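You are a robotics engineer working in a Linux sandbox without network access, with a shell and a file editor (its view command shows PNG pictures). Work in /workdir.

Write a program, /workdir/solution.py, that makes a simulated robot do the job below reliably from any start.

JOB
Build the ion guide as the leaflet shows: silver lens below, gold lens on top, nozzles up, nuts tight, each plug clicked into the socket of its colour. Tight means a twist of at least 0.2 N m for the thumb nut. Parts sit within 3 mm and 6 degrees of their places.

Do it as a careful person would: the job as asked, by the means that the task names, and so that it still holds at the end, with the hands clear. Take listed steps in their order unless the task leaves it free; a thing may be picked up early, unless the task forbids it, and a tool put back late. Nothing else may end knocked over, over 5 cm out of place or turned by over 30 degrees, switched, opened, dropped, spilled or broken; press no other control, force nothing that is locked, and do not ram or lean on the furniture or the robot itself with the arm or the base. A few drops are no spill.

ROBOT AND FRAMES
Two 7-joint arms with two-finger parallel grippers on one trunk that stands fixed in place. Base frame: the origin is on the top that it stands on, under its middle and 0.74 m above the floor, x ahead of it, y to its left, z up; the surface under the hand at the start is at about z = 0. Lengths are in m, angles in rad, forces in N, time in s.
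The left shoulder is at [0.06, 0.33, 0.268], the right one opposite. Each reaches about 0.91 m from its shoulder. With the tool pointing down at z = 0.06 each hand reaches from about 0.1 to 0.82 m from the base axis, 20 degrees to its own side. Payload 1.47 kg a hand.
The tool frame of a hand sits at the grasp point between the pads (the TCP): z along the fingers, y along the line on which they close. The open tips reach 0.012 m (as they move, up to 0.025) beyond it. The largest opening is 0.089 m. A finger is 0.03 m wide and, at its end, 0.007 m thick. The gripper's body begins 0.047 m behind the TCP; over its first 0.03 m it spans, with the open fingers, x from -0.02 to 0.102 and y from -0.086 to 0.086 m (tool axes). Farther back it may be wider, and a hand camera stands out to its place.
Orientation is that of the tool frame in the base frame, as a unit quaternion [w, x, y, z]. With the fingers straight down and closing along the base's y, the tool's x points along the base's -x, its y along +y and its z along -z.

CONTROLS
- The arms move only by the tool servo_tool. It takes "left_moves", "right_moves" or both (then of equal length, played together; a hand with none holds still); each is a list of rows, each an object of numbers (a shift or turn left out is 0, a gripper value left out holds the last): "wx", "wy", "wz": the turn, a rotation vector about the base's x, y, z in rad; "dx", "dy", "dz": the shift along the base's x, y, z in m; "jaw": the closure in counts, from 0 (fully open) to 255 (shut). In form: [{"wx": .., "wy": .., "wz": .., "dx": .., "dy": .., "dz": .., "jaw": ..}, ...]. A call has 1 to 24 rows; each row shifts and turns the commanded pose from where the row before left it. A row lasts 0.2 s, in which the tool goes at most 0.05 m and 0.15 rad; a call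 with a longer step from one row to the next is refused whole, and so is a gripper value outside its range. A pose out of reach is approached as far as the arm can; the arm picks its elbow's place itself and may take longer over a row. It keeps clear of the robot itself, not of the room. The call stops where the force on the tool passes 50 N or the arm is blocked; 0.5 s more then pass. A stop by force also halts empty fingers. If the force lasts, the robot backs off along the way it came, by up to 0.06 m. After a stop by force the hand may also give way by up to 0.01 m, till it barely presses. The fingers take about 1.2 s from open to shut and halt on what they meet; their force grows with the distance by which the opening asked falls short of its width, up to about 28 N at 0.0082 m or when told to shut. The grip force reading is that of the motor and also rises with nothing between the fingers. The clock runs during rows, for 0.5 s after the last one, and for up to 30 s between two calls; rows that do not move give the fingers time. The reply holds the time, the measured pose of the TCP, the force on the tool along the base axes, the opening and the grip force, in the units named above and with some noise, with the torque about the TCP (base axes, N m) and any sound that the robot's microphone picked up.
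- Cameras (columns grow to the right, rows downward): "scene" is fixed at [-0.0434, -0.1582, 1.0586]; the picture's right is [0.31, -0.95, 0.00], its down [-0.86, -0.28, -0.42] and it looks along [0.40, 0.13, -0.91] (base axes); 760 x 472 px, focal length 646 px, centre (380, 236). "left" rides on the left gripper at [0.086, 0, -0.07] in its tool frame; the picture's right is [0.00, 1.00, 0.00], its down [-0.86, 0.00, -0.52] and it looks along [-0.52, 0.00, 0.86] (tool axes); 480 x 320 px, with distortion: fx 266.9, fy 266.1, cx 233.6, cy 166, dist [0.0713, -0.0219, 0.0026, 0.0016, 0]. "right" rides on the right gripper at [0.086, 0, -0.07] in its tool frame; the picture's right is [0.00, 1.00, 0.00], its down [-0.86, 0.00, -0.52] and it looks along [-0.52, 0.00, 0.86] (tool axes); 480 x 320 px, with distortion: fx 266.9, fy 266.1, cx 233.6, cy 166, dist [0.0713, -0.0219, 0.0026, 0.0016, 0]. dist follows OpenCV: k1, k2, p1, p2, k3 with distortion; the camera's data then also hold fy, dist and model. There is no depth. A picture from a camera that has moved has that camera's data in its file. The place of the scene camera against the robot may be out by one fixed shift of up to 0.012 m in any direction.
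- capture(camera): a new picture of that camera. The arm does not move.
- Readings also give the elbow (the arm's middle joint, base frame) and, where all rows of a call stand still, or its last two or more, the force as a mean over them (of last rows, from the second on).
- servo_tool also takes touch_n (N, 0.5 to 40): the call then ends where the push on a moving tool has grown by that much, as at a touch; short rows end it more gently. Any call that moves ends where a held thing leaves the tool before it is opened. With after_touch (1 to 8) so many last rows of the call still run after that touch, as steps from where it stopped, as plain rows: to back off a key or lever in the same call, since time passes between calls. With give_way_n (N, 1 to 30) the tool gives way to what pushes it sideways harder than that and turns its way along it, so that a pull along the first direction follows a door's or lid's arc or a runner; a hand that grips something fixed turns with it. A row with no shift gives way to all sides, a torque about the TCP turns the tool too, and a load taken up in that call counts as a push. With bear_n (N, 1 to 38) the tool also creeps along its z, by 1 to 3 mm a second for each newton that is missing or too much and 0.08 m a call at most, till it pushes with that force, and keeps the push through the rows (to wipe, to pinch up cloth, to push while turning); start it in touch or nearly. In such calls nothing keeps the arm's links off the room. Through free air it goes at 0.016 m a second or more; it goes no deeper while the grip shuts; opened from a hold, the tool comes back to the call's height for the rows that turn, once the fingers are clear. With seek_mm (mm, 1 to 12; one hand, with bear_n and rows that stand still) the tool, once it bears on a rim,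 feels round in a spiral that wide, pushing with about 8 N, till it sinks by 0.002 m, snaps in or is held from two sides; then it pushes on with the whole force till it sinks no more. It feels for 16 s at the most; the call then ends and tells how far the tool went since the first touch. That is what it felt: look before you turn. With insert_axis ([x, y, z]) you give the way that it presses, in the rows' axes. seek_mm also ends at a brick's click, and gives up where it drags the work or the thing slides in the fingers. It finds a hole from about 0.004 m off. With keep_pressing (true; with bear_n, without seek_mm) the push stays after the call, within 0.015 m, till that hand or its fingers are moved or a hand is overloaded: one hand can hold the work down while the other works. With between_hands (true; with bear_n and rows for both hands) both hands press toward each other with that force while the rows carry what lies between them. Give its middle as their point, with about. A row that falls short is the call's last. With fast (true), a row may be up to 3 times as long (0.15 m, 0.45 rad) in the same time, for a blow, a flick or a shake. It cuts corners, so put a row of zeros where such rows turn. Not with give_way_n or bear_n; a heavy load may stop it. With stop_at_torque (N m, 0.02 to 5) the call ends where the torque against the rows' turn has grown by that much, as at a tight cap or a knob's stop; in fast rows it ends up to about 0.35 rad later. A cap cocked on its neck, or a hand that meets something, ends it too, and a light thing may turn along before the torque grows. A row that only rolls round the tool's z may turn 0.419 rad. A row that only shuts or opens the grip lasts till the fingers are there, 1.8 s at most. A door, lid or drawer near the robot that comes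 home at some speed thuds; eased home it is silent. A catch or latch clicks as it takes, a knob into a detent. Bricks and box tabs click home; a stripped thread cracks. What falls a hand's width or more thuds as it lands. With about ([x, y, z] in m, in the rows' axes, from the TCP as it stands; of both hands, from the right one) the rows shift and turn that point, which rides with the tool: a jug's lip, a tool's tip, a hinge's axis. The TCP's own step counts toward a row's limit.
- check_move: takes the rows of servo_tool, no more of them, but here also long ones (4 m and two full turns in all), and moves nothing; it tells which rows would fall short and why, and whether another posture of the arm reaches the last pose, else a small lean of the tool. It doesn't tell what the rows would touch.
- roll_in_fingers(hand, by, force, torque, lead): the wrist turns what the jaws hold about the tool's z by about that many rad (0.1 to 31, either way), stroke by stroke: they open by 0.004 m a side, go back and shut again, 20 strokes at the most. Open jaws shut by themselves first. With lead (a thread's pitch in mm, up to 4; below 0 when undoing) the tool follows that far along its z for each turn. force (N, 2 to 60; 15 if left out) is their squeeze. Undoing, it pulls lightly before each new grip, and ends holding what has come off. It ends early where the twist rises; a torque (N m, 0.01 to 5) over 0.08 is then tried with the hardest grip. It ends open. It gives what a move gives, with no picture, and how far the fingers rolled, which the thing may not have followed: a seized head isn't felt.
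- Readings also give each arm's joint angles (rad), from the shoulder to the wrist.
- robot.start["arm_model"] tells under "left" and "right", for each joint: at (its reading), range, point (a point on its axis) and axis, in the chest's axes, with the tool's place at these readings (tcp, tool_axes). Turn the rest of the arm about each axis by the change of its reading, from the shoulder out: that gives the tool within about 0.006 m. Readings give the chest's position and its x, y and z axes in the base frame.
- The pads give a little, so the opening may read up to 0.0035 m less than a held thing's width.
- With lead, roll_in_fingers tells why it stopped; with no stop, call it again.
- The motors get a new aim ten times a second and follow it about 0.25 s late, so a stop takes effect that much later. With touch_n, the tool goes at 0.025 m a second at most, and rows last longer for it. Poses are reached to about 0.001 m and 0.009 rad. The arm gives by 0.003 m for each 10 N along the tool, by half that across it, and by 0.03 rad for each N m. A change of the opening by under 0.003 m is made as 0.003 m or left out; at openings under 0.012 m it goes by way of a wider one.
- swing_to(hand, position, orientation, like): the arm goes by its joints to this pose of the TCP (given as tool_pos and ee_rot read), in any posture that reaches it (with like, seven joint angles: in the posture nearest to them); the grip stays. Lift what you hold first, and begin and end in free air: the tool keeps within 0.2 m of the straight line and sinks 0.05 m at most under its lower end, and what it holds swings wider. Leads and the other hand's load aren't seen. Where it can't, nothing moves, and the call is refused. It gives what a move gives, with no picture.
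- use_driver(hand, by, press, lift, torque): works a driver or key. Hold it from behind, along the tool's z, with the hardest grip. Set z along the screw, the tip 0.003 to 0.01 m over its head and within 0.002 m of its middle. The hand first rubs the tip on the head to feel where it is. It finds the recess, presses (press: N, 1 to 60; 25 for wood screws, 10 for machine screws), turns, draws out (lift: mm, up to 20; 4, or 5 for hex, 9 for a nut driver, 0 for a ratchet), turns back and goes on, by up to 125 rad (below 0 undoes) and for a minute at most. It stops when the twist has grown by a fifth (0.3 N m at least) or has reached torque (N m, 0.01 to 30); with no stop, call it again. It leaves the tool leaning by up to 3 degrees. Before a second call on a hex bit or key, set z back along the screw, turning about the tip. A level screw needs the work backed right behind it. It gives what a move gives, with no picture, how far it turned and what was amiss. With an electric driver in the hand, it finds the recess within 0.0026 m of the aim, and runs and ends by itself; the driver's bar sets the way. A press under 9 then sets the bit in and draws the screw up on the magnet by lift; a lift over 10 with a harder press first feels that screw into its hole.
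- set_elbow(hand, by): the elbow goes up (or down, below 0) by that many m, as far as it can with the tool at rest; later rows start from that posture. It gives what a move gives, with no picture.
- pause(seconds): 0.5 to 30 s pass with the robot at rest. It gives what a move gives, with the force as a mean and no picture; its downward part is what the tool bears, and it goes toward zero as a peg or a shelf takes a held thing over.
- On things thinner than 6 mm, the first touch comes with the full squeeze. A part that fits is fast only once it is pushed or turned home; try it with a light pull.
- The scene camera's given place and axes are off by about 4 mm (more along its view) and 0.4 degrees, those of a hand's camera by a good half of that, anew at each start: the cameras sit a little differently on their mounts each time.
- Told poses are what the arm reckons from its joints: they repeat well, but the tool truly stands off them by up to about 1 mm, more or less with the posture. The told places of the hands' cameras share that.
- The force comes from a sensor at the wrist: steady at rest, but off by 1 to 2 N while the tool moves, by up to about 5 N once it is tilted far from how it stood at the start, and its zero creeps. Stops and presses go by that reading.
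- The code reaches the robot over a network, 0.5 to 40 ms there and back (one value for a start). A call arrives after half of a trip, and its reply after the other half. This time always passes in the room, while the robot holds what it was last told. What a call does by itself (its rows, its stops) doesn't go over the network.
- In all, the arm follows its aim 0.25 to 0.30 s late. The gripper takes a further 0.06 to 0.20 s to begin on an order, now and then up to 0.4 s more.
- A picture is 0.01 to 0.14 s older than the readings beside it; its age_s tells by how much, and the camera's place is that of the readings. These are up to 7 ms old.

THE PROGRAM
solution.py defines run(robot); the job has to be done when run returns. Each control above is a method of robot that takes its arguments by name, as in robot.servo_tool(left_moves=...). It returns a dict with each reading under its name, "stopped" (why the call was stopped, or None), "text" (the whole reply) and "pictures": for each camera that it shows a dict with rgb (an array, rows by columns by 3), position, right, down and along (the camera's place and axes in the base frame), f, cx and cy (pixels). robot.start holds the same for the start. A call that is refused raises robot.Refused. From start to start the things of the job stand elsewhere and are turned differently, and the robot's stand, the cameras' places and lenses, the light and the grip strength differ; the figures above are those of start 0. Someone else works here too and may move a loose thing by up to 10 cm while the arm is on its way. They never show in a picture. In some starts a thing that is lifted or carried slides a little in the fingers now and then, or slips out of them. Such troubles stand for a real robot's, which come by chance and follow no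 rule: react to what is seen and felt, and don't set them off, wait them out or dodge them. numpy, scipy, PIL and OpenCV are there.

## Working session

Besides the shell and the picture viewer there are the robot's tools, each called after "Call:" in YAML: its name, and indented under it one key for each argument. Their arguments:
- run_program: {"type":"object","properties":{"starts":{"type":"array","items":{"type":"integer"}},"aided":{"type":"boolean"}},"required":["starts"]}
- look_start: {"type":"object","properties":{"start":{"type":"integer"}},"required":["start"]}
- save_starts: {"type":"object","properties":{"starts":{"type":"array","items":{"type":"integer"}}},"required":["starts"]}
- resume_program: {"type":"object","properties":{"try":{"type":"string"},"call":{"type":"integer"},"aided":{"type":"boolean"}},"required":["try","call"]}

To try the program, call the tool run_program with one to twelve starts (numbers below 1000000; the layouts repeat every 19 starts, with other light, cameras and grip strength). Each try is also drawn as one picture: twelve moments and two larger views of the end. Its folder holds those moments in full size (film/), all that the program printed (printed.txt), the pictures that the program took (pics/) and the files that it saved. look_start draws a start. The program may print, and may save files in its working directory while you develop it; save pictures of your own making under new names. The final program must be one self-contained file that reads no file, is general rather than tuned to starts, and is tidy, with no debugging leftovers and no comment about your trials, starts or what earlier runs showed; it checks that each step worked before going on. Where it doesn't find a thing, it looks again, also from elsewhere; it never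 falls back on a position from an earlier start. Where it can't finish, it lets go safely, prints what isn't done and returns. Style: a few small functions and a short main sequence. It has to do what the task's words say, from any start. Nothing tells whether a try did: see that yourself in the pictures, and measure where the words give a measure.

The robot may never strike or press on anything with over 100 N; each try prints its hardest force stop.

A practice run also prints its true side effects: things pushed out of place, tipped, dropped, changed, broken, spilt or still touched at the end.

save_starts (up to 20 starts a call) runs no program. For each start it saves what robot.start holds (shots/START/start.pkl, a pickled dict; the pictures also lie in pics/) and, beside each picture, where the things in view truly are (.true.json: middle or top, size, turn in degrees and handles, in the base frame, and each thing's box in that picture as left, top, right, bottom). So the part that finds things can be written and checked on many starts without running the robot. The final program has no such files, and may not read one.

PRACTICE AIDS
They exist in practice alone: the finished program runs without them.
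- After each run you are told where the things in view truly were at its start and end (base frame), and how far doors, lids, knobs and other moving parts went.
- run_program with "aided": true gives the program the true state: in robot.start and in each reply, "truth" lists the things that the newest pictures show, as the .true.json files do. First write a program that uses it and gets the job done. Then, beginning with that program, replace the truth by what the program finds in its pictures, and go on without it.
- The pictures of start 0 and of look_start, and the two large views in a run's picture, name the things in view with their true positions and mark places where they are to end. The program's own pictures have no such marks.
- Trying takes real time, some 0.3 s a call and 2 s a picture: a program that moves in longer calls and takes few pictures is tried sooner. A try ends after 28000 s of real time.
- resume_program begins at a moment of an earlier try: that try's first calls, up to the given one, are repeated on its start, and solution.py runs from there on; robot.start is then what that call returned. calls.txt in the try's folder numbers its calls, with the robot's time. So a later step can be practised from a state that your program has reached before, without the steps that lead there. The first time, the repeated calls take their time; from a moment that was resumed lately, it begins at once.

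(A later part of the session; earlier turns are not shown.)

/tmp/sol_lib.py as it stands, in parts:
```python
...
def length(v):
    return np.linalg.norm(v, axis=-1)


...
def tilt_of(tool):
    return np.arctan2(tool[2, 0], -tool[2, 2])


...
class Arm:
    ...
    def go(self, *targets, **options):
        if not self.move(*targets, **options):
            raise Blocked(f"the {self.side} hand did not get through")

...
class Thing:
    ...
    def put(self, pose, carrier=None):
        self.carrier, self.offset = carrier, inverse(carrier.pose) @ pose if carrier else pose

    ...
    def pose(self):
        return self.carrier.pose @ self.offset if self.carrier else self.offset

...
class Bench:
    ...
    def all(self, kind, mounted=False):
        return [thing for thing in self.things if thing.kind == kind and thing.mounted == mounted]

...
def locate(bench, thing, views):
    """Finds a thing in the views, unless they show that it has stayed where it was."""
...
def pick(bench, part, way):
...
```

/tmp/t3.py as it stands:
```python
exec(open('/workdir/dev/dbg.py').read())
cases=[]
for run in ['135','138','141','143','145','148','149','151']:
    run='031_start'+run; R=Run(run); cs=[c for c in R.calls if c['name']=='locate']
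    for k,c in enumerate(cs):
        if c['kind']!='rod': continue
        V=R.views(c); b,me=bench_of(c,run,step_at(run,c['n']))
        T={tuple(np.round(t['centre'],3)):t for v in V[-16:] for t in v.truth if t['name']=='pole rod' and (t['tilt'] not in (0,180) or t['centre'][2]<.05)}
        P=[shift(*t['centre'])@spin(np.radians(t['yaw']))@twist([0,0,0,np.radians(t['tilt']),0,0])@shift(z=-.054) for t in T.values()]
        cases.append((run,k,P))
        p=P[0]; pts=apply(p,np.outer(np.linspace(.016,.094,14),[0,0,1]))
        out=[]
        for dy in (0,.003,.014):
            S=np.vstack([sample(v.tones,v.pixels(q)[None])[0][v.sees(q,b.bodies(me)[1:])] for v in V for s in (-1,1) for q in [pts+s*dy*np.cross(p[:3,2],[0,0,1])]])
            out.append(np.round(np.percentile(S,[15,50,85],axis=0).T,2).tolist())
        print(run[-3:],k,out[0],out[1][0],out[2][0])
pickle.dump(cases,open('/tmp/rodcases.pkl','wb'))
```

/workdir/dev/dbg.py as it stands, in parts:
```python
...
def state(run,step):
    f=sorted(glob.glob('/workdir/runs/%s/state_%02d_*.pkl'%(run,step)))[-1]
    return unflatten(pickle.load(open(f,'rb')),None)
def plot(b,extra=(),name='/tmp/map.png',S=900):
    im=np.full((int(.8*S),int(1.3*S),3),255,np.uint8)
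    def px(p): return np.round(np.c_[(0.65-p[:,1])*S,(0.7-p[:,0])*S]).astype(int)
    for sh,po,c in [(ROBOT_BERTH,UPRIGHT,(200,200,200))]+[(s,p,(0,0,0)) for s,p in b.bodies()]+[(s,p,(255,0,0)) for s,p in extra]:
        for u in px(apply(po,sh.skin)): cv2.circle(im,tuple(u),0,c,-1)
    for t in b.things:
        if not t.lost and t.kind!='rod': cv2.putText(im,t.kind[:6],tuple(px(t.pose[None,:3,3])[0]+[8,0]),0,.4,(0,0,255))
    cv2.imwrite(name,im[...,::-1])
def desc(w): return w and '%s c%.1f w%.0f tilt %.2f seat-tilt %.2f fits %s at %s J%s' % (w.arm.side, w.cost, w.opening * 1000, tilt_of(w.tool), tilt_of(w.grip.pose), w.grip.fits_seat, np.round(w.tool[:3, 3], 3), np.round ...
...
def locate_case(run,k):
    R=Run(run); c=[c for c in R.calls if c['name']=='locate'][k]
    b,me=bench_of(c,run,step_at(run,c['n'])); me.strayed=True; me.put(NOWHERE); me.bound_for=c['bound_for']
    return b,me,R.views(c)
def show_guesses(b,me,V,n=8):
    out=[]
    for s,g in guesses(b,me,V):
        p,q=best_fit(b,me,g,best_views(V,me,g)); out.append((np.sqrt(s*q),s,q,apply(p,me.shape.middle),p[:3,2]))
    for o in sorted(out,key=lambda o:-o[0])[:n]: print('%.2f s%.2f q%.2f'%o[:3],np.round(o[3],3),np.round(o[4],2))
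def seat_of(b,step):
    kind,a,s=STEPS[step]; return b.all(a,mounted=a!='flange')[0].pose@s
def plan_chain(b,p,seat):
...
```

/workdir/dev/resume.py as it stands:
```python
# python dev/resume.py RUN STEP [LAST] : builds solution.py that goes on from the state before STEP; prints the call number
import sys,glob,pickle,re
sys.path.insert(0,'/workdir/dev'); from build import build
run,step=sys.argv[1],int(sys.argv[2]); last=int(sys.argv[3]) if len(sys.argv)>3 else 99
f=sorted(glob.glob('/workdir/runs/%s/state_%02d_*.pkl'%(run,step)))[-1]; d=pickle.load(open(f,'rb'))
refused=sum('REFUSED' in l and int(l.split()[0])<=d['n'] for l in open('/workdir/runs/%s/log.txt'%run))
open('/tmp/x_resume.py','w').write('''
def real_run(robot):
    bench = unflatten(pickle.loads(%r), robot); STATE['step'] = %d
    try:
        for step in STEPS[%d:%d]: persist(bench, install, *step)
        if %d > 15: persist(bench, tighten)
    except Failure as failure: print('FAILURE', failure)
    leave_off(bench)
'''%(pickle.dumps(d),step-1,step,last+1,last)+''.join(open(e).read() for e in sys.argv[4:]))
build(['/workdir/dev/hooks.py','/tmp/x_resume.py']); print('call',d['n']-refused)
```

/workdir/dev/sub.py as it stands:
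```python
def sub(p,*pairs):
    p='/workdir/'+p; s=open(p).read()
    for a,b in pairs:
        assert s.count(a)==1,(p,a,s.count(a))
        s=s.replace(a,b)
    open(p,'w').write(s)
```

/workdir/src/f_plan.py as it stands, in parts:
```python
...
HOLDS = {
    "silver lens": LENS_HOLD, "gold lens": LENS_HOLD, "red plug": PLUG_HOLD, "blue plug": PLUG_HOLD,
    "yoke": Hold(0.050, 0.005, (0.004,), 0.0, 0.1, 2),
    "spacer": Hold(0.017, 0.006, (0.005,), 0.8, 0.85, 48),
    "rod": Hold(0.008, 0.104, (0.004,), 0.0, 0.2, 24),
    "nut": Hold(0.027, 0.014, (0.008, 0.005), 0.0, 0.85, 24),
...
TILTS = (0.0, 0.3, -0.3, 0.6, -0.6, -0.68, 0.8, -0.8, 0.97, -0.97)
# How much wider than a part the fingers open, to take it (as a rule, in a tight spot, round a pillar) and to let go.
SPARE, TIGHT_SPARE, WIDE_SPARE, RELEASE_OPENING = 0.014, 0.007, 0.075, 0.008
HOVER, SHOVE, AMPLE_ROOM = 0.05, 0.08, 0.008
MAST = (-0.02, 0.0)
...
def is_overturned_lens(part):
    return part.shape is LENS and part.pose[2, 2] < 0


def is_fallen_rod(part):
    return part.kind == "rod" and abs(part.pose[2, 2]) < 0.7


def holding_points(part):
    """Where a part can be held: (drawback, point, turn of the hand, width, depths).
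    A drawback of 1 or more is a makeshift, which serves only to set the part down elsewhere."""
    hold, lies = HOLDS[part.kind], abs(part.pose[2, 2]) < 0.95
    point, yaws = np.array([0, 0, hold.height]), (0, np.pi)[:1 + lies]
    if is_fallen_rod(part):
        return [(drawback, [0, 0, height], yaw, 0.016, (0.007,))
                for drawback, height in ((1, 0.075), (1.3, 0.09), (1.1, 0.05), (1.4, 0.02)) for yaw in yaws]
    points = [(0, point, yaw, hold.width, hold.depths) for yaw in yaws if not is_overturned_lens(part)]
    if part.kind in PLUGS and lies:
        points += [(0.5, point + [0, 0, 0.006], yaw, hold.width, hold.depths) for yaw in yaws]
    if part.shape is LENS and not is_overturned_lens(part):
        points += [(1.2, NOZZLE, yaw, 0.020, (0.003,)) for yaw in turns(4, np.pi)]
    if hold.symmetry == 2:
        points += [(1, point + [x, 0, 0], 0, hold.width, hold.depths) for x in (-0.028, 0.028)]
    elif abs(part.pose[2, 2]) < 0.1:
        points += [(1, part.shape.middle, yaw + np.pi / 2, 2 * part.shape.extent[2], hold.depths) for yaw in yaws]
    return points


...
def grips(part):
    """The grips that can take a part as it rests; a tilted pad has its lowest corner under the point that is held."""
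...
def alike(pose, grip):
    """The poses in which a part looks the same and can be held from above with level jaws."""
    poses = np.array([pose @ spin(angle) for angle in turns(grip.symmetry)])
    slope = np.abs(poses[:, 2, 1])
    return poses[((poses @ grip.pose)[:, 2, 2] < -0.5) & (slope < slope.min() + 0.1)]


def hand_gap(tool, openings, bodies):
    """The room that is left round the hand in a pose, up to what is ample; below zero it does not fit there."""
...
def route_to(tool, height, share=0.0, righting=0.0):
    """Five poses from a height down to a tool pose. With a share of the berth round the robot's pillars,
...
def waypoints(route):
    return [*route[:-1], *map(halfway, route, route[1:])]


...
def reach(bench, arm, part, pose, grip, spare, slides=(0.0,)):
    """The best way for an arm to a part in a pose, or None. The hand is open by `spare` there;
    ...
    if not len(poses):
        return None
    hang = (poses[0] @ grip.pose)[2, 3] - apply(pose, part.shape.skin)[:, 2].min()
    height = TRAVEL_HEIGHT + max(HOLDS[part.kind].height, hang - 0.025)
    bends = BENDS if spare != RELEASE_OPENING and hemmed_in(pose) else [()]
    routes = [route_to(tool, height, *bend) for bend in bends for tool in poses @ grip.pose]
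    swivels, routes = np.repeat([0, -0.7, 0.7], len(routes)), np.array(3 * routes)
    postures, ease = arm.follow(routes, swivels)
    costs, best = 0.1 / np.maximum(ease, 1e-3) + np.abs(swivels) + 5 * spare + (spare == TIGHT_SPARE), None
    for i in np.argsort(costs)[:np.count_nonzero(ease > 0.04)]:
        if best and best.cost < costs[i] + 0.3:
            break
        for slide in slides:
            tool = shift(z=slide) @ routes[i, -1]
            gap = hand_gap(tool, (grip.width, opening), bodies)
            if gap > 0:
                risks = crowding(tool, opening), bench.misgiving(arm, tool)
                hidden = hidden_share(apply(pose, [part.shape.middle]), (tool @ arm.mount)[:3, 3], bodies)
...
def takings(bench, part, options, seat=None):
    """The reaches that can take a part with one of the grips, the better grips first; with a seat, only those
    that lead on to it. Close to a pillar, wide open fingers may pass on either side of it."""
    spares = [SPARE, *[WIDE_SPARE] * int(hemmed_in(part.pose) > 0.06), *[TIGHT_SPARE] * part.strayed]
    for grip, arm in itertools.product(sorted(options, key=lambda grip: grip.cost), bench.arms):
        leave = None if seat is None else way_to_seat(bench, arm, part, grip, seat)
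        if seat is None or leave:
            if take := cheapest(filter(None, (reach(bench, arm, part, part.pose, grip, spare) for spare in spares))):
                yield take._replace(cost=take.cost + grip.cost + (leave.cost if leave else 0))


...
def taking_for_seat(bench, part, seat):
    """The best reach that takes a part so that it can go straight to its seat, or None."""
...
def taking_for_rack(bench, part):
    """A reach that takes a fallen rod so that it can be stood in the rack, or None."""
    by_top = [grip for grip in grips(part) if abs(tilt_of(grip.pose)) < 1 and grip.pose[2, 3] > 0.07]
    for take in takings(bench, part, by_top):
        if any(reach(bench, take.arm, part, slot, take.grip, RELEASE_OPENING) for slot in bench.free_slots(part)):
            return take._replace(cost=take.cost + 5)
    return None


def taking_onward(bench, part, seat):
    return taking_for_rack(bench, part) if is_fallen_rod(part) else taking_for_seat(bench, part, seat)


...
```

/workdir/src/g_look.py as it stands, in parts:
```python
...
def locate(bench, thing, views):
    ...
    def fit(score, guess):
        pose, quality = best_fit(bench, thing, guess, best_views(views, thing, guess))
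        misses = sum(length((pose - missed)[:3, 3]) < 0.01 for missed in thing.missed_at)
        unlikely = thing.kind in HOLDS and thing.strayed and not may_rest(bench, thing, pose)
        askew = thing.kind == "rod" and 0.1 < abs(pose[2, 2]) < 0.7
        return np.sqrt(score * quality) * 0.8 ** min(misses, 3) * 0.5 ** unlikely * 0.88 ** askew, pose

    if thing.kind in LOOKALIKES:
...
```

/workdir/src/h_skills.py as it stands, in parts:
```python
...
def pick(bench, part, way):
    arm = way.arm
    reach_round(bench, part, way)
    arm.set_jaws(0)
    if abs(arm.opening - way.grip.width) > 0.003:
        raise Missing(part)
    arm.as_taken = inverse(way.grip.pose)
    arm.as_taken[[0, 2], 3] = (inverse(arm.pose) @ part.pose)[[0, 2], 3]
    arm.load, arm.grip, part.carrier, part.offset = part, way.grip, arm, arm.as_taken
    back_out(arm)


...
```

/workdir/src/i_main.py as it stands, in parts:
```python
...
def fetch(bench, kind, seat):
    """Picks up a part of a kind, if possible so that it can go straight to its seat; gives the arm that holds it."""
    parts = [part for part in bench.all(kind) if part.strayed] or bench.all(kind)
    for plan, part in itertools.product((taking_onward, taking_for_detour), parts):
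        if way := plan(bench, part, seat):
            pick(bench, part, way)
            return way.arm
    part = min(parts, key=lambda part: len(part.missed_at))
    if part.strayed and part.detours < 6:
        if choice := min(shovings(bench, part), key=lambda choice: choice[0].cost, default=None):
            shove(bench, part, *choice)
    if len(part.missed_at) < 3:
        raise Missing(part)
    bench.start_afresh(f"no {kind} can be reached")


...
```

```bash
cd /workdir && python - <<'E'
exec(open('/workdir/dev/sub.py').read())
sub('src/f_plan.py',
('''def is_fallen_rod(part):
    return part.kind == "rod" and abs(part.pose[2, 2]) < 0.7
''','''def is_fallen_rod(part):
    return part.kind == "rod" and abs(part.pose[2, 2]) < 0.7


def is_tilted(part):
    return abs(part.pose[2, 2]) < 0.95
'''),
('''    hold, lies = HOLDS[part.kind], abs(part.pose[2, 2]) < 0.95
''','''    hold, lies = HOLDS[part.kind], is_tilted(part)
'''),
('''    if is_fallen_rod(part):
        return [(drawback, [0, 0, height], yaw, 0.016, (0.007,))
                for drawback, height in ((1, 0.075), (1.3, 0.09), (1.1, 0.05), (1.4, 0.02)) for yaw in yaws]
    points = [(0, point, yaw, hold.width, hold.depths) for yaw in yaws if not is_overturned_lens(part)]
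''','''    points = [(0, point, yaw, hold.width, hold.depths) for yaw in yaws
              if not is_overturned_lens(part) and not is_fallen_rod(part)]
    if part.kind == "rod" and lies:
        return points + [(drawback, [0, 0, height], yaw, 0.016, (0.007,)) for yaw in yaws
                         for drawback, height in ((1, 0.075), (1.3, 0.09), (1.1, 0.05), (1.4, 0.02))]
'''),
('''    """A reach that takes a fallen rod so that it can be stood in the rack, or None."""''','''    """A reach that takes a tilted rod so that it can be stood in the rack, or None."""'''),
('''    return taking_for_rack(bench, part) if is_fallen_rod(part) else taking_for_seat(bench, part, seat)
''','''    by_rack = part.kind == "rod" and is_tilted(part)
    return taking_for_seat(bench, part, seat) or (taking_for_rack(bench, part) if by_rack else None)
'''))
sub('src/i_main.py',
('''    parts = [part for part in bench.all(kind) if part.strayed] or bench.all(kind)
    for plan, part in itertools.product((taking_onward, taking_for_detour), parts):
        if way := plan(bench, part, seat):
            pick(bench, part, way)
            return way.arm
    part = min(parts, key=lambda part: len(part.missed_at))
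''','''    strays, others = ([part for part in bench.all(kind) if part.strayed == state] for state in (True, False))
    for parts in (strays, others):
        for plan, part in itertools.product((taking_onward, taking_for_detour), parts):
            if way := plan(bench, part, seat):
                pick(bench, part, way)
                return way.arm
    part = min(strays or others, key=lambda part: len(part.missed_at))
'''),
('''    if len(part.missed_at) < 3:''','''    if len(part.missed_at) < 6:'''))
E
cat > /tmp/t1.py <<'E'
exec(open('/workdir/dev/dbg.py').read())
for k in (0,1):
    b,me,V=locate_case('033_start157',k)
    t0=time.time(); show_guesses(b,me,V,6); print(time.time()-t0)
    if k==0:
        locate(b,me,V); print(me.pose)
        seat=seat_of(b,6)
        t0=time.time(); print(plan_chain(b,me,seat),time.time()-t0)
E
export OMP_NUM_THREADS=1; python /tmp/t1.py; sed -n 1,40p dev/evalplan.py; cat src/d_arm.py
```

```text
0.49 s0.40 q0.59 [0.478 0.007 0.008] [-0.02 -1.   -0.  ]
0.48 s0.37 q0.62 [ 0.477 -0.053  0.007] [-0.02 -1.    0.01]
0.47 s0.39 q0.57 [ 0.477 -0.032  0.008] [-0.02 -1.    0.1 ]
0.46 s0.37 q0.57 [ 0.474 -0.24   0.004] [-0.02 -1.   -0.01]
0.44 s0.36 q0.54 [ 0.476 -0.137  0.008] [-0.01 -1.   -0.  ]
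0.43 s0.30 q0.62 [ 0.381 -0.364  0.059] [0.21 0.52 0.83]
20.126298189163208
[[-0.316   0.9241  0.2149  0.3697]
 [-0.7642 -0.3822  0.5196 -0.3921]
 [ 0.5623  0.      0.8269  0.0148]
 [ 0.      0.      0.      1.    ]]
FAIL 23.838196277618408
0.48 s0.42 q0.53 [0.477 0.002 0.017] [-0.04 -0.95  0.31]
0.46 s0.38 q0.56 [ 0.477 -0.059  0.008] [-0.02 -1.    0.  ]
0.45 s0.35 q0.57 [0.478 0.006 0.008] [-0.02 -1.   -0.  ]
0.45 s0.42 q0.47 [0.477 0.005 0.019] [ 0.   -0.98 -0.2 ]
0.45 s0.41 q0.48 [ 0.621 -0.435  0.019] [ 0.88 -0.48  0.  ]
0.44 s0.42 q0.46 [0.477 0.006 0.019] [-0.02 -1.   -0.  ]
20.61532950401306
exec(open('/workdir/dev/lib.py').read())
class R: pass
def blank_bench(i):
    r=R(); r.start=pickle.load(open(f'/workdir/shots/{i}/start.pkl','rb')); return Bench(r)
def truth_bench(i):
    b=blank_bench(i)
    for t in survey(i)[1]:
        k=NAMES[t['name']]; p=tpose(t)
        if k=='leaflet': p=shift(t['centre'][0]-.0965,t['centre'][1],0)@pitch(-LEAFLET_SLOPE)
        if k=='rod' or any(x.kind==k and length(x.pose[:3,3]-p[:3,3])<.01 for x in b.things): continue
        [x for x in b.all(k) if x.lost][0].put(p)
    return b
def tl(r): return np.arctan2(r.tool[2,0],-r.tool[2,2])
def plan_step(b,kind,seat):
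    txt=kind[:3]+':'; b.plans={}
    for _ in range(4):
        P=[p for p in b.all(kind) if not p.lost]
        if not P: return txt+'NOT IN TRUTH'
        p=P[0]; w=taking_for_seat(b,p,seat)
        if w:
            l=way_to_seat(b,w.arm,p,w.grip,seat)
            p.put(seat,b.flange); p.mounted=True
            return txt+'%s%.1f c%.1f+%.1f g%.1f s%d'%(w.arm.side[0],tl(w),w.cost,l.cost,w.grip.cost,1000*(l.tool-l.pose@l.grip.pose)[2,3]+.5)
        w=taking_for_detour(b,p,seat)
        if not w: break
        l=cheapest(ways_aside(b,w.arm,p,w.grip,seat)) or cheapest(ways_aside(b,w.arm,p,w.grip,None))
        txt+='via(%s%.1f c%.1f g%.1f to %s z%.1f)'%(w.arm.side[0],tl(w),w.cost,w.grip.cost,np.round(l.pose[:2,3],2),l.pose[2,2]); p.put(l.pose)
    txt+='FAIL at %s'%np.round(p.pose[:2,3],3); p.put(seat,b.flange); p.mounted=True
    return txt
if __name__=='__main__':
  for i in map(int,sys.argv[1:]):
    b=truth_bench(i); t0=time.time()
    out=[plan_step(b,kind,b.flange.pose@(shift(z=.034) if a=='yoke' else UPRIGHT)@s) for kind,a,s in STEPS]
    print(i,'%.0fs'%(time.time()-t0),' | '.join(out),flush=True)


# ---------------------------------------------------------------- the arms

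DOWN, NOWHERE = pitch(np.pi), shift(z=-10)
WIDE_OPEN = 0.0885
TRAVEL_HEIGHT, SWING_HEIGHT = 0.28, 0.25


class Failure(Exception):
    """The job can't be finished."""


class Setback(Exception):
    """A step did not work; it may be tried again."""


class Blocked(Setback):
    """An arm can't take the way that was chosen for it."""


class Missing(Setback):
    """A thing is not where it should be."""

    def __init__(self, thing):
        super().__init__(f"the {thing.kind} is not where it should be")
        self.thing = thing


def pointing(place, yaw, tilt=0.0):
    """A tool pose: the fingers point down, turned by yaw and then tilted about the line on which they close."""
    return shift(*place) @ spin(yaw) @ pitch(tilt) @ DOWN


def tilt_of(tool):
    return np.arctan2(tool[2, 0], -tool[2, 2])


def rows_through(poses, stride):
    """Servo rows, none longer than the stride, along straight lines through some poses."""
    rows = []
    for start, end in zip(poses, poses[1:]):
        step = np.r_[end[:3, 3] - start[:3, 3], turn_between(start, end)]
        count = int(max(length(step[:3]) / stride, length(step[3:]) / 0.14)) + 1
        rows += [dict(zip(("dx", "dy", "dz", "wx", "wy", "wz"), (step / count).tolist()))] * count
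    return rows


class Arm:
    """One arm: its kinematics, the pose that it was last sent to, its readings and its camera."""

    def __init__(self, robot, side):
        self.robot, self.side, self.sign = robot, side, 1 if side == "left" else -1
        model = robot.start["arm_model"][side]
        chest = frame(np.transpose(robot.start["chest axes"]), robot.start["chest position"])
        self.zero, self.limits = np.array(model["at"]), np.array(model["range"]) + [0.06, -0.06]
        self.pivots, self.axes = apply(chest, model["point"]), np.array(model["axis"]) @ chest[:3, :3].T
        self.tool = chest @ frame(Rotation.from_matrix(np.transpose(model["tool_axes"])).as_matrix(), model["tcp"])
        self.note(robot.start)
        self.aim, self.mount = self.pose, inverse(self.pose) @ camera_pose(robot.start["pictures"][side])
        self.parking = self.lookout(45, 0.3)
        self.parked_links = self.links(self.posture(self.parking)[None])
        self.tint, self.calibrated, self.clicked = None, False, False
        self.load, self.grip, self.as_taken, self.way = None, None, None, None

    def note(self, reply):
        w, *xyz = reply[f"{self.side}_ee_rot"]
        self.pose = frame(Rotation.from_quat([*xyz, w]).as_matrix(), reply[f"{self.side}_tool_pos"])
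        self.joints = np.array(reply[f"{self.side}_joint angles"])
        self.opening = reply[f"{self.side}_opening"]
        self.stopped = reply.get("stopped") or ""

    def forward(self, joints):
        """Tool poses, joint places and joint axes for rows of joint angles."""
        pose, pivots, axes = np.tile(np.eye(4), (len(joints), 1, 1)), [], []
        for pivot, axis, angles in zip(self.pivots, self.axes, (joints - self.zero).T):
            pivots.append(pose[:, :3, :3] @ pivot + pose[:, :3, 3])
            axes.append(pose[:, :3, :3] @ axis)
            step = np.tile(np.eye(4), (len(joints), 1, 1))
            step[:, :3, :3] = Rotation.from_rotvec(np.outer(angles, axis)).as_matrix()
            step[:, :3, 3] = pivot - step[:, :3, :3] @ pivot
            pose = pose @ step
        return pose @ self.tool, np.stack(pivots, 1), np.stack(axes, 1)

    def solve(self, targets, joints, free_roll=False):
        """Joint angles near the given ones for each target pose, and how freely the arm moves there (0: no reach)."""
        for _ in range(40 if free_roll else 15):
            poses, pivots, axes = self.forward(joints)
            turn = Rotation.from_matrix(targets[:, :3, :3] @ poses[:, :3, :3].transpose(0, 2, 1)).as_rotvec()
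            error = np.c_[targets[:, :3, 3] - poses[:, :3, 3], 0.3 * turn]
            slopes = np.concatenate([np.cross(axes, poses[:, None, :3, 3] - pivots), 0.3 * axes], 2)
            square = slopes.transpose(0, 2, 1) @ slopes
            if length(error).max() < 0.0005:
                break
            step = (slopes @ np.linalg.solve(square + 2e-4 * np.eye(6), error[..., None]))[..., 0]
            joints = joints + step * 0.4 / np.maximum(np.abs(step).max(1, keepdims=True), 0.4)
            joints[:, :6] = np.clip(joints[:, :6], *self.limits[:6].T)
        if free_roll:
            joints[:, 6] = wrap(joints[:, 6])
        reached = (length(error) < 0.001) & (np.abs(joints[:, 6]) < self.limits[6, 1] - 0.1)
        return joints, reached * np.sqrt(np.abs(np.linalg.eigvalsh(square)[:, 0]))

    def seeds(self, targets, swivels):
        """Postures to start from: the arm faces the wrist's place, with its elbow up or swung aside."""
        wrists = targets[:, :3, 3] - 0.25 * targets[:, :3, 2] - self.pivots[0]
        facings = np.sign(self.axes[0, 2]) * np.arctan2(wrists[:, 1], wrists[:, 0])
        return np.array([[facing + swivel, 0.6 * abs(swivel) - 0.2, -swivel, 1.9, 0, 1.2, 0]
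                         for facing, swivel in zip(facings, swivels)])

    def posture(self, target):
        return self.solve(target[None], self.seeds(target[None], [0]), free_roll=True)[0][0]

    def follow(self, routes, swivels):
        """The postures along each of some routes (rows of poses), and the least ease of motion on it."""
        steps = [self.solve(routes[:, 0], self.seeds(routes[:, 0], swivels), free_roll=True)]
        for poses in routes.swapaxes(0, 1)[1:]:
            steps.append(self.solve(poses, steps[-1][0]))
        postures, ease = zip(*steps)
        return np.stack(postures, 1), np.min(ease, 0)

    def lookout(self, bearing, radius, tilt=0.0, turn=0.0):
        """A pose high over the table, at a bearing (degrees, outward from straight ahead) from the arm's foot."""
        bearing = self.sign * np.radians(bearing)
        place = self.pivots[0, :2] + radius * np.array([np.cos(bearing), np.sin(bearing)])
        return pointing([*place, 0.33], bearing + self.sign * turn + np.pi, tilt)

    def links(self, joints):
        """Points along the middle of the arm from the shoulder to the wrist, for rows of joint angles."""
        pivots = self.forward(joints)[1][:, [1, 3, 4, 5]]
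        share = np.linspace(0.2, 1, 5)[:, None, None, None]
        return (pivots[:, :-1] + share * np.diff(pivots, axis=1)).reshape(-1, 3)

    def command(self, control, **arguments):
        reply = getattr(self.robot, control)(**arguments)
        self.note(reply)
        self.clicked |= bool(re.search("snap|click", str(reply.get("heard"))))
        if self.load and ("left the tool" in self.stopped or self.opening < self.grip.width - 0.005):
            part, self.load, self.aim = self.load, None, self.pose
            part.lose()
            raise Missing(part)
        return reply

    def is_at(self, pose):
        return length(self.pose[:3, 3] - pose[:3, 3]) < 0.003 and length(turn_between(self.pose, pose)) < 0.04

    def move(self, *targets, stride=0.045, **options):
        """Takes the tool along straight lines through the poses; tells whether it went all the way."""
        rows = rows_through([self.aim, *targets], stride)
        for first in range(0, len(rows), 24):
            self.command("servo_tool", **{f"{self.side}_moves": rows[first:first + 24]}, **options)
            if self.stopped:
                break
        arrived = not self.stopped and self.is_at(targets[-1])
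        on_line = shift(z=self.pose[2, 3] - targets[-1][2, 3]) @ targets[-1]
        self.aim = targets[-1] if arrived else on_line if self.is_at(on_line) else self.pose
        return arrived

    def go(self, *targets, **options):
        if not self.move(*targets, **options):
            raise Blocked(f"the {self.side} hand did not get through")

    def could_go(self, *targets):
        reply = self.robot.check_move(**{f"{self.side}_moves": rows_through([self.aim, *targets], 1.0)})
        return f"{self.side} hand would fall short" not in reply

    def lower(self, depth, force, speed=0.025):
        """Goes straight down until it feels a push; tells how far it came."""
        start = self.aim[2, 3]
        self.move(shift(z=-depth) @ self.aim, stride=0.045 if speed >= 0.025 else 0.2 * speed, touch_n=force)
        return start - self.pose[2, 3]

    def seek(self, force):
        """Feels round for a hole from where it touches, and pushes in; tells how far it sank."""
        start = self.pose[2, 3]
        self.command("servo_tool", **{f"{self.side}_moves": [{}, {}]}, bear_n=force, seek_mm=3, insert_axis=[0, 0, -1])
        self.aim = self.pose
        return start - self.pose[2, 3]

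    def swing(self, target, joints=None):
        x, y, z, w = Rotation.from_matrix(target[:3, :3]).as_quat().tolist()
        try:
            self.command("swing_to", hand=self.side, position=target[:3, 3].tolist(), orientation=[w, x, y, z],
                         like=(self.posture(target) if joints is None else joints).tolist())
        except self.robot.Refused:
            return False
        self.aim = target if self.is_at(target) else self.pose
        if self.stopped:
            raise Blocked(f"the {self.side} arm met something")
        return self.is_at(target)

    def set_jaws(self, opening):
        closure = int(np.clip(round((WIDE_OPEN - opening) / 0.000346), 0, 255))
        self.command("servo_tool", **{f"{self.side}_moves": [{"jaw": closure}]})

    def look(self):
        self.command("pause", seconds=0.5)
        picture = self.robot.capture(camera=self.side)["pictures"][self.side]
        blockers = [(ROBOT_FEET, UPRIGHT), (fingers(round(1000 * self.opening)), self.pose)]
        view = View(picture, self.pose, self.mount, blockers)
        if self.tint is not None:
            view.balance(self.tint)
        return view
```

```bash
cd /workdir && cat > /tmp/t2.py <<'E'
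exec(open('/workdir/dev/dbg.py').read())
b=state('033_start157',6)
me=min(b.all('rod'),key=lambda r:length(r.pose[:2,3]-[.372,-.385]))
me.strayed=True
P=np.array([[-0.316,0.9241,0.2149,0.3697],[-0.7642,-0.3822,0.5196,-0.3921],[0.5623,0,0.8269,0.0148],[0,0,0,1]]); P[:3,:3]=Rotation.from_matrix(P[:3,:3]).as_matrix()
me.put(P)
bodies=b.bodies(me)
for g in sorted(grips(me),key=lambda g:g.cost):
    ps=alike(me.pose,g)
    gaps=[hand_gap(p@g.pose,(g.width,g.width+.007),bodies) for p in ps]
    if max(gaps,default=-1)>-0.003: print('c%.1f z%.3f rel %.2f fits %s'%(g.cost,g.pose[2,3],tilt_of(g.pose),g.fits_seat),[(round(tilt_of(p@g.pose),2),round(x,4)) for p,x in zip(ps,gaps)],[bool(reach(b,a,me,me.pose,g,.007)) for a in b.arms])
seat=seat_of(b,6)
print([desc(w) for w in takings(b,me,grips(me))])
for r in b.all('rod'):
    if r is not me: print(np.round(r.pose[:3,3],3),desc(taking_onward(b,r,seat)))
plot(b)
E
export OMP_NUM_THREADS=1; python /tmp/t2.py
```

```text
c0.0 z0.126 rel 0.00 fits True [(np.float64(0.6), np.float64(-0.0019)), (np.float64(-0.59), np.float64(-0.0009))] [False, False]
c0.0 z0.126 rel -0.00 fits True [(np.float64(-0.6), np.float64(-0.0019)), (np.float64(0.59), np.float64(-0.0009))] [False, False]
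c0.1 z0.127 rel -0.08 fits True [(np.float64(-0.68), np.float64(-0.0017)), (np.float64(0.51), np.float64(-0.0008))] [False, False]
c1.3 z0.125 rel 0.90 fits False [(np.float64(0.3), np.float64(-0.0028))] [False, False]
c1.3 z0.123 rel 0.30 fits False [(np.float64(-0.3), np.float64(-0.002)), (np.float64(0.89), np.float64(-0.0008))] [False, False]
c1.3 z0.123 rel -0.30 fits False [(np.float64(0.3), np.float64(-0.002)), (np.float64(-0.89), np.float64(-0.0015))] [False, False]
c1.3 z0.125 rel -0.90 fits False [(np.float64(-0.3), np.float64(-0.0028))] [False, False]
c1.8 z0.128 rel -0.20 fits False [(np.float64(-0.8), np.float64(-0.0011)), (np.float64(0.39), np.float64(-0.0006))] [False, False]
c1.8 z0.128 rel 0.20 fits False [(np.float64(0.8), np.float64(-0.0011)), (np.float64(-0.39), np.float64(-0.0006))] [False, False]
c2.0 z0.129 rel -0.37 fits False [(np.float64(-0.97), np.float64(-0.0004)), (np.float64(0.22), np.float64(-0.0006))] [False, False]
c2.0 z0.129 rel 0.37 fits False [(np.float64(0.97), np.float64(-0.0004)), (np.float64(-0.22), np.float64(-0.0006))] [False, False]
c2.3 z0.092 rel 0.30 fits False [(np.float64(-0.3), np.float64(-0.0071)), (np.float64(0.89), np.float64(-0.002))] [False, False]
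c2.4 z0.035 rel -0.60 fits False [(np.float64(-0.0), np.float64(-0.0003))] [False, False]
c2.7 z0.038 rel 0.90 fits False [(np.float64(0.3), np.float64(-0.0003))] [False, False]
c2.7 z0.038 rel -0.90 fits False [(np.float64(-0.3), np.float64(-0.0003))] [False, False]
c2.9 z0.072 rel -0.20 fits False [(np.float64(-0.8), np.float64(-0.0209)), (np.float64(0.39), np.float64(-0.0001))] [False, False]
c3.0 z0.098 rel -0.37 fits False [(np.float64(-0.97), np.float64(-0.0025)), (np.float64(0.22), np.float64(-0.0071))] [False, False]
c3.0 z0.098 rel 0.37 fits False [(np.float64(0.97), np.float64(-0.0008)), (np.float64(-0.22), np.float64(-0.0071))] [False, False]
c3.0 z0.037 rel 1.20 fits False [(np.float64(0.6), np.float64(-0.0003))] [False, False]
c3.0 z0.037 rel -1.20 fits False [(np.float64(-0.6), np.float64(-0.0003))] [False, False]
c3.1 z0.036 rel -1.28 fits False [(np.float64(-0.68), np.float64(-0.0003))] [False, False]
c3.2 z0.033 rel 1.40 fits False [(np.float64(0.8), np.float64(-0.0003))] [False, False]
c3.2 z0.033 rel -1.40 fits False [(np.float64(-0.8), np.float64(-0.0003))] [False, False]
c3.4 z0.029 rel 1.57 fits False [(np.float64(0.97), np.float64(-0.0003))] [False, False]
[]
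[ 0.374 -0.34   0.003] None
[ 0.375 -0.294  0.003] right c1.6 w22 tilt 0.00 seat-tilt -0.00 fits True at [ 0.375 -0.294  0.128] J[ 0.1 -0.5  0.   2.1  0.   1.6  0.1]
[ 0.376 -0.248  0.003] right c1.6 w22 tilt 0.00 seat-tilt -0.00 fits True at [ 0.376 -0.248  0.128] J[ 0.3 -0.5  0.   2.1  0.   1.6  0. ]
```

```bash
cd /workdir && python - <<'E'
exec(open('/workdir/dev/sub.py').read())
sub('src/f_plan.py',
('''# How much wider than a part the fingers open, to take it (as a rule, in a tight spot, round a pillar) and to let go.
SPARE, TIGHT_SPARE, WIDE_SPARE, RELEASE_OPENING = 0.014, 0.007, 0.075, 0.008
''','''# How much wider than a part the fingers open, to take it (as a rule, round a pillar, in tight spots) and to let go.
SPARE, WIDE_SPARE, TIGHT_SPARES, RELEASE_OPENING = 0.014, 0.075, (0.007, 0.004), 0.008
'''),
('''    costs, best = 0.1 / np.maximum(ease, 1e-3) + np.abs(swivels) + 5 * spare + (spare == TIGHT_SPARE), None
''','''    tightness = sum(spare <= tight for tight in TIGHT_SPARES) if grip.width else 0
    costs, best = 0.1 / np.maximum(ease, 1e-3) + np.abs(swivels) + 5 * spare + tightness, None
'''),
('''*[TIGHT_SPARE] * part.strayed]''','''*TIGHT_SPARES * part.strayed]'''))
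sub('src/g_look.py',
('''        return np.sqrt(score * quality) * 0.8 ** min(misses, 3) * 0.5 ** unlikely * 0.88 ** askew, pose
''','''        nearness = 1 / (1 + length((pose - thing.missed_at[0])[:2, 3])) if thing.missed_at else 1
        return np.sqrt(score * quality) * nearness * 0.8 ** min(misses, 3) * 0.5 ** unlikely * 0.88 ** askew, pose
'''))
sub('src/h_skills.py',
('''    arm.load, arm.grip, part.carrier, part.offset = part, way.grip, arm, arm.as_taken
''','''    arm.load, arm.grip, part.carrier, part.offset, part.missed_at = part, way.grip, arm, arm.as_taken, []
'''))
E
cat >> /tmp/t2.py <<'E'
t0=time.time(); print(plan_chain(b,me,seat),time.time()-t0)
E
export OMP_NUM_THREADS=1; python /tmp/t2.py | tail -6; cat dev/evalloc.py; grep -n "missed_at" src/*.py
```

```text
c3.4 z0.029 rel 1.57 fits False [(np.float64(0.97), np.float64(-0.0003))] [False, False]
[]
[ 0.374 -0.34   0.003] None
[ 0.375 -0.294  0.003] right c1.6 w22 tilt 0.00 seat-tilt -0.00 fits True at [ 0.375 -0.294  0.128] J[ 0.1 -0.5  0.   2.1  0.   1.6  0.1]
[ 0.376 -0.248  0.003] right c1.6 w22 tilt 0.00 seat-tilt -0.00 fits True at [ 0.376 -0.248  0.128] J[ 0.3 -0.5  0.   2.1  0.   1.6  0. ]
FAIL 29.759369134902954
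# evalloc.py RUN... : the first search for a lost part in each recovery, against the truth
exec(open('/workdir/dev/dbg.py').read())
for run in sys.argv[1:]:
    run=run.split('/')[-1]
    try: R=Run(run)
    except Exception as e: continue
    cs=[c for c in R.calls if c['name']=='locate']
    for k,c in enumerate(cs):
        b,me=bench_of(c,run,step_at(run,c['n'])); me.strayed=True; me.put(NOWHERE); me.bound_for=c['bound_for']; V=R.views(c)
        t0=time.time(); locate(b,me,V); mid=apply(me.pose,me.shape.middle)
        T=[t for v in V[-16:] for t in v.truth if NAMES.get(t['name'])==c['kind']]
        t=min(T,key=lambda t:length(mid-t['centre'])) if T else None
        print(run,c['n'],c['kind'],'%.0fs'%(time.time()-t0),np.round(mid,3),'tilt %.0f'%np.degrees(np.arccos(me.pose[2,2])),t and ('err',np.round((mid-t['centre'])*1000),t['tilt']),flush=True)
src/e_bench.py:10:        self.mounted, self.strayed, self.bound_for, self.missed_at, self.detours = False, False, None, [], 0
src/e_bench.py:26:        self.missed_at.append(self.pose)
src/g_look.py:147:        misses = sum(length((pose - missed)[:3, 3]) < 0.01 for missed in thing.missed_at)
src/g_look.py:150:        nearness = 1 / (1 + length((pose - thing.missed_at[0])[:2, 3])) if thing.missed_at else 1
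src/h_skills.py:63:    arm.load, arm.grip, part.carrier, part.offset, part.missed_at = part, way.grip, arm, arm.as_taken, []
src/i_main.py:32:    part = min(strays or others, key=lambda part: len(part.missed_at))
src/i_main.py:36:    if len(part.missed_at) < 6:
```

```bash
cd /workdir && head -7 /tmp/t2.py > /tmp/t3.py && cat >> /tmp/t3.py <<'E'
for g in sorted(grips(me),key=lambda g:g.cost)[:14]:
    ps=alike(me.pose,g)
    for p in ps:
        t=p@g.pose
        print('c%.1f z%.3f rel %.2f tilt %.2f'%(g.cost,g.pose[2,3],tilt_of(g.pose),tilt_of(t)),[round(1000*hand_gap(t,[g.width+s],bodies),1) for s in (0,.004,.007)], [round(1000*hand_gap(w,[g.width+.004],bodies),1) for w in waypoints(route_to(t,.38))],[bool(reach(b,a,me,me.pose,g,.004)) for a in b.arms])
E
export OMP_NUM_THREADS=1; python /tmp/t3.py; ls runs/033_start157/pics | sed -n 1,400p | awk -F_ '$1>=330 && $1<=400' | grep png | tr '\n' ' '
```

```text
c0.0 z0.126 rel 0.00 tilt 0.60 [np.float64(-1.9), np.float64(-2.4), np.float64(-3.2)] [8.0, 8.0, 8.0, 8.0, 8.0, 8.0, 8.0, 8.0] [False, False]
c0.0 z0.126 rel 0.00 tilt -0.59 [np.float64(-0.9), np.float64(-2.3), np.float64(-3.0)] [8.0, 8.0, 8.0, 8.0, 8.0, 8.0, 8.0, 8.0] [False, False]
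c0.0 z0.126 rel -0.00 tilt -0.60 [np.float64(-1.9), np.float64(-2.4), np.float64(-3.2)] [8.0, 8.0, 8.0, 8.0, 8.0, 8.0, 8.0, 8.0] [False, False]
c0.0 z0.126 rel -0.00 tilt 0.59 [np.float64(-0.9), np.float64(-2.3), np.float64(-3.0)] [8.0, 8.0, 8.0, 8.0, 8.0, 8.0, 8.0, 8.0] [False, False]
c0.1 z0.127 rel -0.08 tilt -0.68 [np.float64(-1.7), np.float64(-2.4), np.float64(-3.2)] [8.0, 8.0, 8.0, 8.0, 8.0, 8.0, 8.0, 8.0] [False, False]
c0.1 z0.127 rel -0.08 tilt 0.51 [np.float64(-0.8), np.float64(-2.1), np.float64(-2.7)] [8.0, 8.0, 8.0, 8.0, 8.0, 8.0, 8.0, 8.0] [False, False]
c1.0 z0.121 rel 0.60 tilt -0.00 [np.float64(-3.1), np.float64(-4.7), np.float64(-5.9)] [8.0, 8.0, 8.0, 8.0, 8.0, 8.0, 8.0, 8.0] [False, False]
c1.0 z0.121 rel -0.60 tilt -0.00 [np.float64(-3.1), np.float64(-4.7), np.float64(-5.9)] [8.0, 8.0, 8.0, 8.0, 8.0, 8.0, 8.0, 8.0] [False, False]
c1.3 z0.125 rel 0.90 tilt 0.30 [np.float64(-2.8), np.float64(-3.6), np.float64(-4.3)] [8.0, 8.0, 8.0, 8.0, 8.0, 8.0, 8.0, 8.0] [False, False]
c1.3 z0.123 rel 0.30 tilt -0.30 [np.float64(-2.0), np.float64(-2.8), np.float64(-3.4)] [8.0, 8.0, 8.0, 8.0, 8.0, 8.0, 8.0, 8.0] [False, False]
c1.3 z0.123 rel 0.30 tilt 0.89 [np.float64(-0.8), np.float64(-1.7), np.float64(-1.8)] [8.0, 8.0, 8.0, 8.0, 8.0, 8.0, 8.0, 8.0] [False, False]
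c1.3 z0.123 rel -0.30 tilt 0.30 [np.float64(-2.0), np.float64(-2.8), np.float64(-3.4)] [8.0, 8.0, 8.0, 8.0, 8.0, 8.0, 8.0, 8.0] [False, False]
c1.3 z0.123 rel -0.30 tilt -0.89 [np.float64(-1.5), np.float64(-1.5), np.float64(-1.5)] [8.0, 8.0, 8.0, 8.0, 8.0, 8.0, 8.0, 8.0] [False, False]
c1.3 z0.125 rel -0.90 tilt -0.30 [np.float64(-2.8), np.float64(-3.6), np.float64(-4.3)] [8.0, 8.0, 8.0, 8.0, 8.0, 8.0, 8.0, 8.0] [False, False]
c1.6 z0.123 rel 1.20 tilt 0.60 [np.float64(-3.4), np.float64(-3.6), np.float64(-3.6)] [8.0, 8.0, 8.0, 8.0, 8.0, 8.0, 8.0, 8.0] [False, False]
c1.6 z0.123 rel -1.20 tilt -0.60 [np.float64(-3.4), np.float64(-3.6), np.float64(-3.6)] [8.0, 8.0, 8.0, 8.0, 8.0, 8.0, 8.0, 8.0] [False, False]
c1.7 z0.122 rel -1.28 tilt -0.68 [np.float64(-3.8), np.float64(-4.0), np.float64(-4.1)] [8.0, 8.0, 8.0, 8.0, 8.0, 8.0, 8.0, 8.0] [False, False]
c1.8 z0.120 rel 1.40 tilt 0.80 [np.float64(-4.1), np.float64(-4.8), np.float64(-4.8)] [8.0, 8.0, 8.0, 8.0, 8.0, 8.0, 8.0, 8.0] [False, False]
c1.8 z0.128 rel -0.20 tilt -0.80 [np.float64(-1.1), np.float64(-2.4), np.float64(-2.7)] [8.0, 8.0, 8.0, 8.0, 8.0, 8.0, 8.0, 8.0] [False, False]
c1.8 z0.128 rel -0.20 tilt 0.39 [np.float64(-0.6), np.float64(-1.9), np.float64(-2.5)] [8.0, 8.0, 8.0, 8.0, 8.0, 8.0, 8.0, 8.0] [False, False]
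338_left.png 341_left.png 345_left.png 354_left.png 361_right.png 373_left.png 376_left.png 379_left.png 382_left.png 385_left.png 388_left.png 391_left.png 394_left.png 400_right.png 
```

```bash
cd /workdir && python - <<'E'
exec(open('/workdir/dev/sub.py').read())
sub('src/f_plan.py',
('''((1, 0.075), (1.3, 0.09), (1.1, 0.05), (1.4, 0.02))]''','''((1, 0.075), (1.3, 0.09), (1.1, 0.05), (1.4, 0.033), (1.5, 0.018))]'''))
E
head -7 /tmp/t2.py > /tmp/t3.py && cat >> /tmp/t3.py <<'E'
print([desc(w) for w in takings(b,me,grips(me))])
seat=seat_of(b,6)
t0=time.time(); print(plan_chain(b,me,seat),time.time()-t0)
E
export OMP_NUM_THREADS=1; python /tmp/t3.py
```

```text
['right c4.3 w30 tilt -0.00 seat-tilt -0.60 fits False at [ 0.377 -0.375  0.06 ] J[-0.4 -0.5  0.2  2.1  0.1  1.6  1.7]', 'right c5.0 w30 tilt 0.30 seat-tilt 0.90 fits False at [ 0.377 -0.374  0.063] J[-0.1 -0.6 -0.2  2.1  0.2  1.5 -1.4]', 'right c4.8 w30 tilt -0.30 seat-tilt -0.90 fits False at [ 0.377 -0.374  0.063] J[-0.5 -0.6  0.1  2.1  0.4  1.6  1.5]', 'right c4.9 w30 tilt -0.68 seat-tilt -1.28 fits False at [ 0.375 -0.379  0.064] J[-0.7 -0.5  0.   2.2  0.7  1.7  1.3]', 'right c5.0 w30 tilt 0.80 seat-tilt 1.40 fits False at [ 0.374 -0.382  0.063] J[-0.1 -0.6 -0.4  2.3  0.6  1.5 -1.7]', 'right c4.7 w30 tilt -0.80 seat-tilt -1.40 fits False at [ 0.374 -0.382  0.063] J[-0.8 -0.5  0.   2.2  0.8  1.7  1.2]', 'right c4.8 w30 tilt 0.97 seat-tilt 1.57 fits False at [ 0.372 -0.386  0.062] J[-0.1 -0.6 -0.5  2.3  0.7  1.6 -1.8]']
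via(r t-0.3 c4.8 g2.7 at z51 to [ 0.37 -0.39] zz1.0 117s) SEAT(right c1.6 w22 tilt 0.00 seat-) 117.54286503791809
```

```bash
cd /workdir && python dev/resume.py 033_start157 6 9
```

```text
call 315
```

Call:
resume_program:
  try: "033_start157"
  call: 315
  aided: false

```text
start 157: the program ran to its end; ended at 861 s after 246 calls; force stops 0; side effects: none; picture: runs/034_start157/film.png
truly, at the start (base frame, m): guide flange middle [0.341, -0.126, 0.089], turned 78.0 degrees; entrance lens middle [0.249, 0.14, 0.021], turned -96.0 degrees; exit lens middle [0.328, 0.131, 0.021], turned -96.0 degrees; rod yoke middle [0.026, 0.127, 0.005], turned 108.0 degrees; rod yoke middle [0.121, -0.085, 0.005], turned 59.0 degrees; lens spacer middle [0.216, 0.238, 0.006], turned -171.0 degrees; lens spacer middle [0.24, 0.005, 0.006], turned 99.0 degrees; lens spacer middle [0.408, 0.196, 0.006], turned 22.0 degrees; lens spacer middle [0.117, 0.262, 0.006], turned -150.0 degrees; pole rod middle [0.375, -0.247, 0.057], turned -91.0 degrees; pole rod middle [0.374, -0.293, 0.057], turned -91.0 degrees; pole rod middle [0.373, -0.339, 0.057], turned -91.0 degrees; pole rod middle [0.372, -0.385, 0.057], turned -91.0 degrees; thumb nut middle [0.388, -0.545, 0.01], turned -74.0 degrees; thumb nut middle [0.074, -0.237, 0.01], turned 87.0 degrees; red shorting plug middle [0.344, -0.447, 0.007], turned -84.0 degrees
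truly, at the end (base frame, m): guide flange middle [0.341, -0.126, 0.089], turned 78.0 degrees; entrance lens middle [0.341, -0.126, 0.024], turned -102.0 degrees; exit lens middle [0.328, 0.131, 0.021], turned -96.0 degrees; rod yoke middle [0.341, -0.126, 0.039], turned -103.0 degrees; rod yoke middle [0.121, -0.085, 0.005], turned 59.0 degrees; lens spacer middle [0.24, 0.005, 0.006], turned 99.0 degrees; lens spacer middle [0.332, -0.17, 0.028], turned 45.0 degrees; lens spacer middle [0.117, 0.262, 0.006], turned -150.0 degrees; pole rod middle [0.333, -0.114, 0.089], turned -28.0 degrees; pole rod middle [0.354, -0.118, 0.089], turned -13.0 degrees; pole rod middle [0.329, -0.134, 0.089], turned 77.0 degrees; pole rod middle [0.35, -0.139, 0.089], turned -99.0 degrees; thumb nut middle [0.388, -0.545, 0.01], turned -74.0 degrees; thumb nut middle [0.074, -0.237, 0.01], turned 87.0 degrees; red shorting plug middle [0.383, -0.161, 0.036], turned 62.0 degrees; blue shorting plug middle [0.394, -0.111, 0.036], turned 78.0 degrees
```

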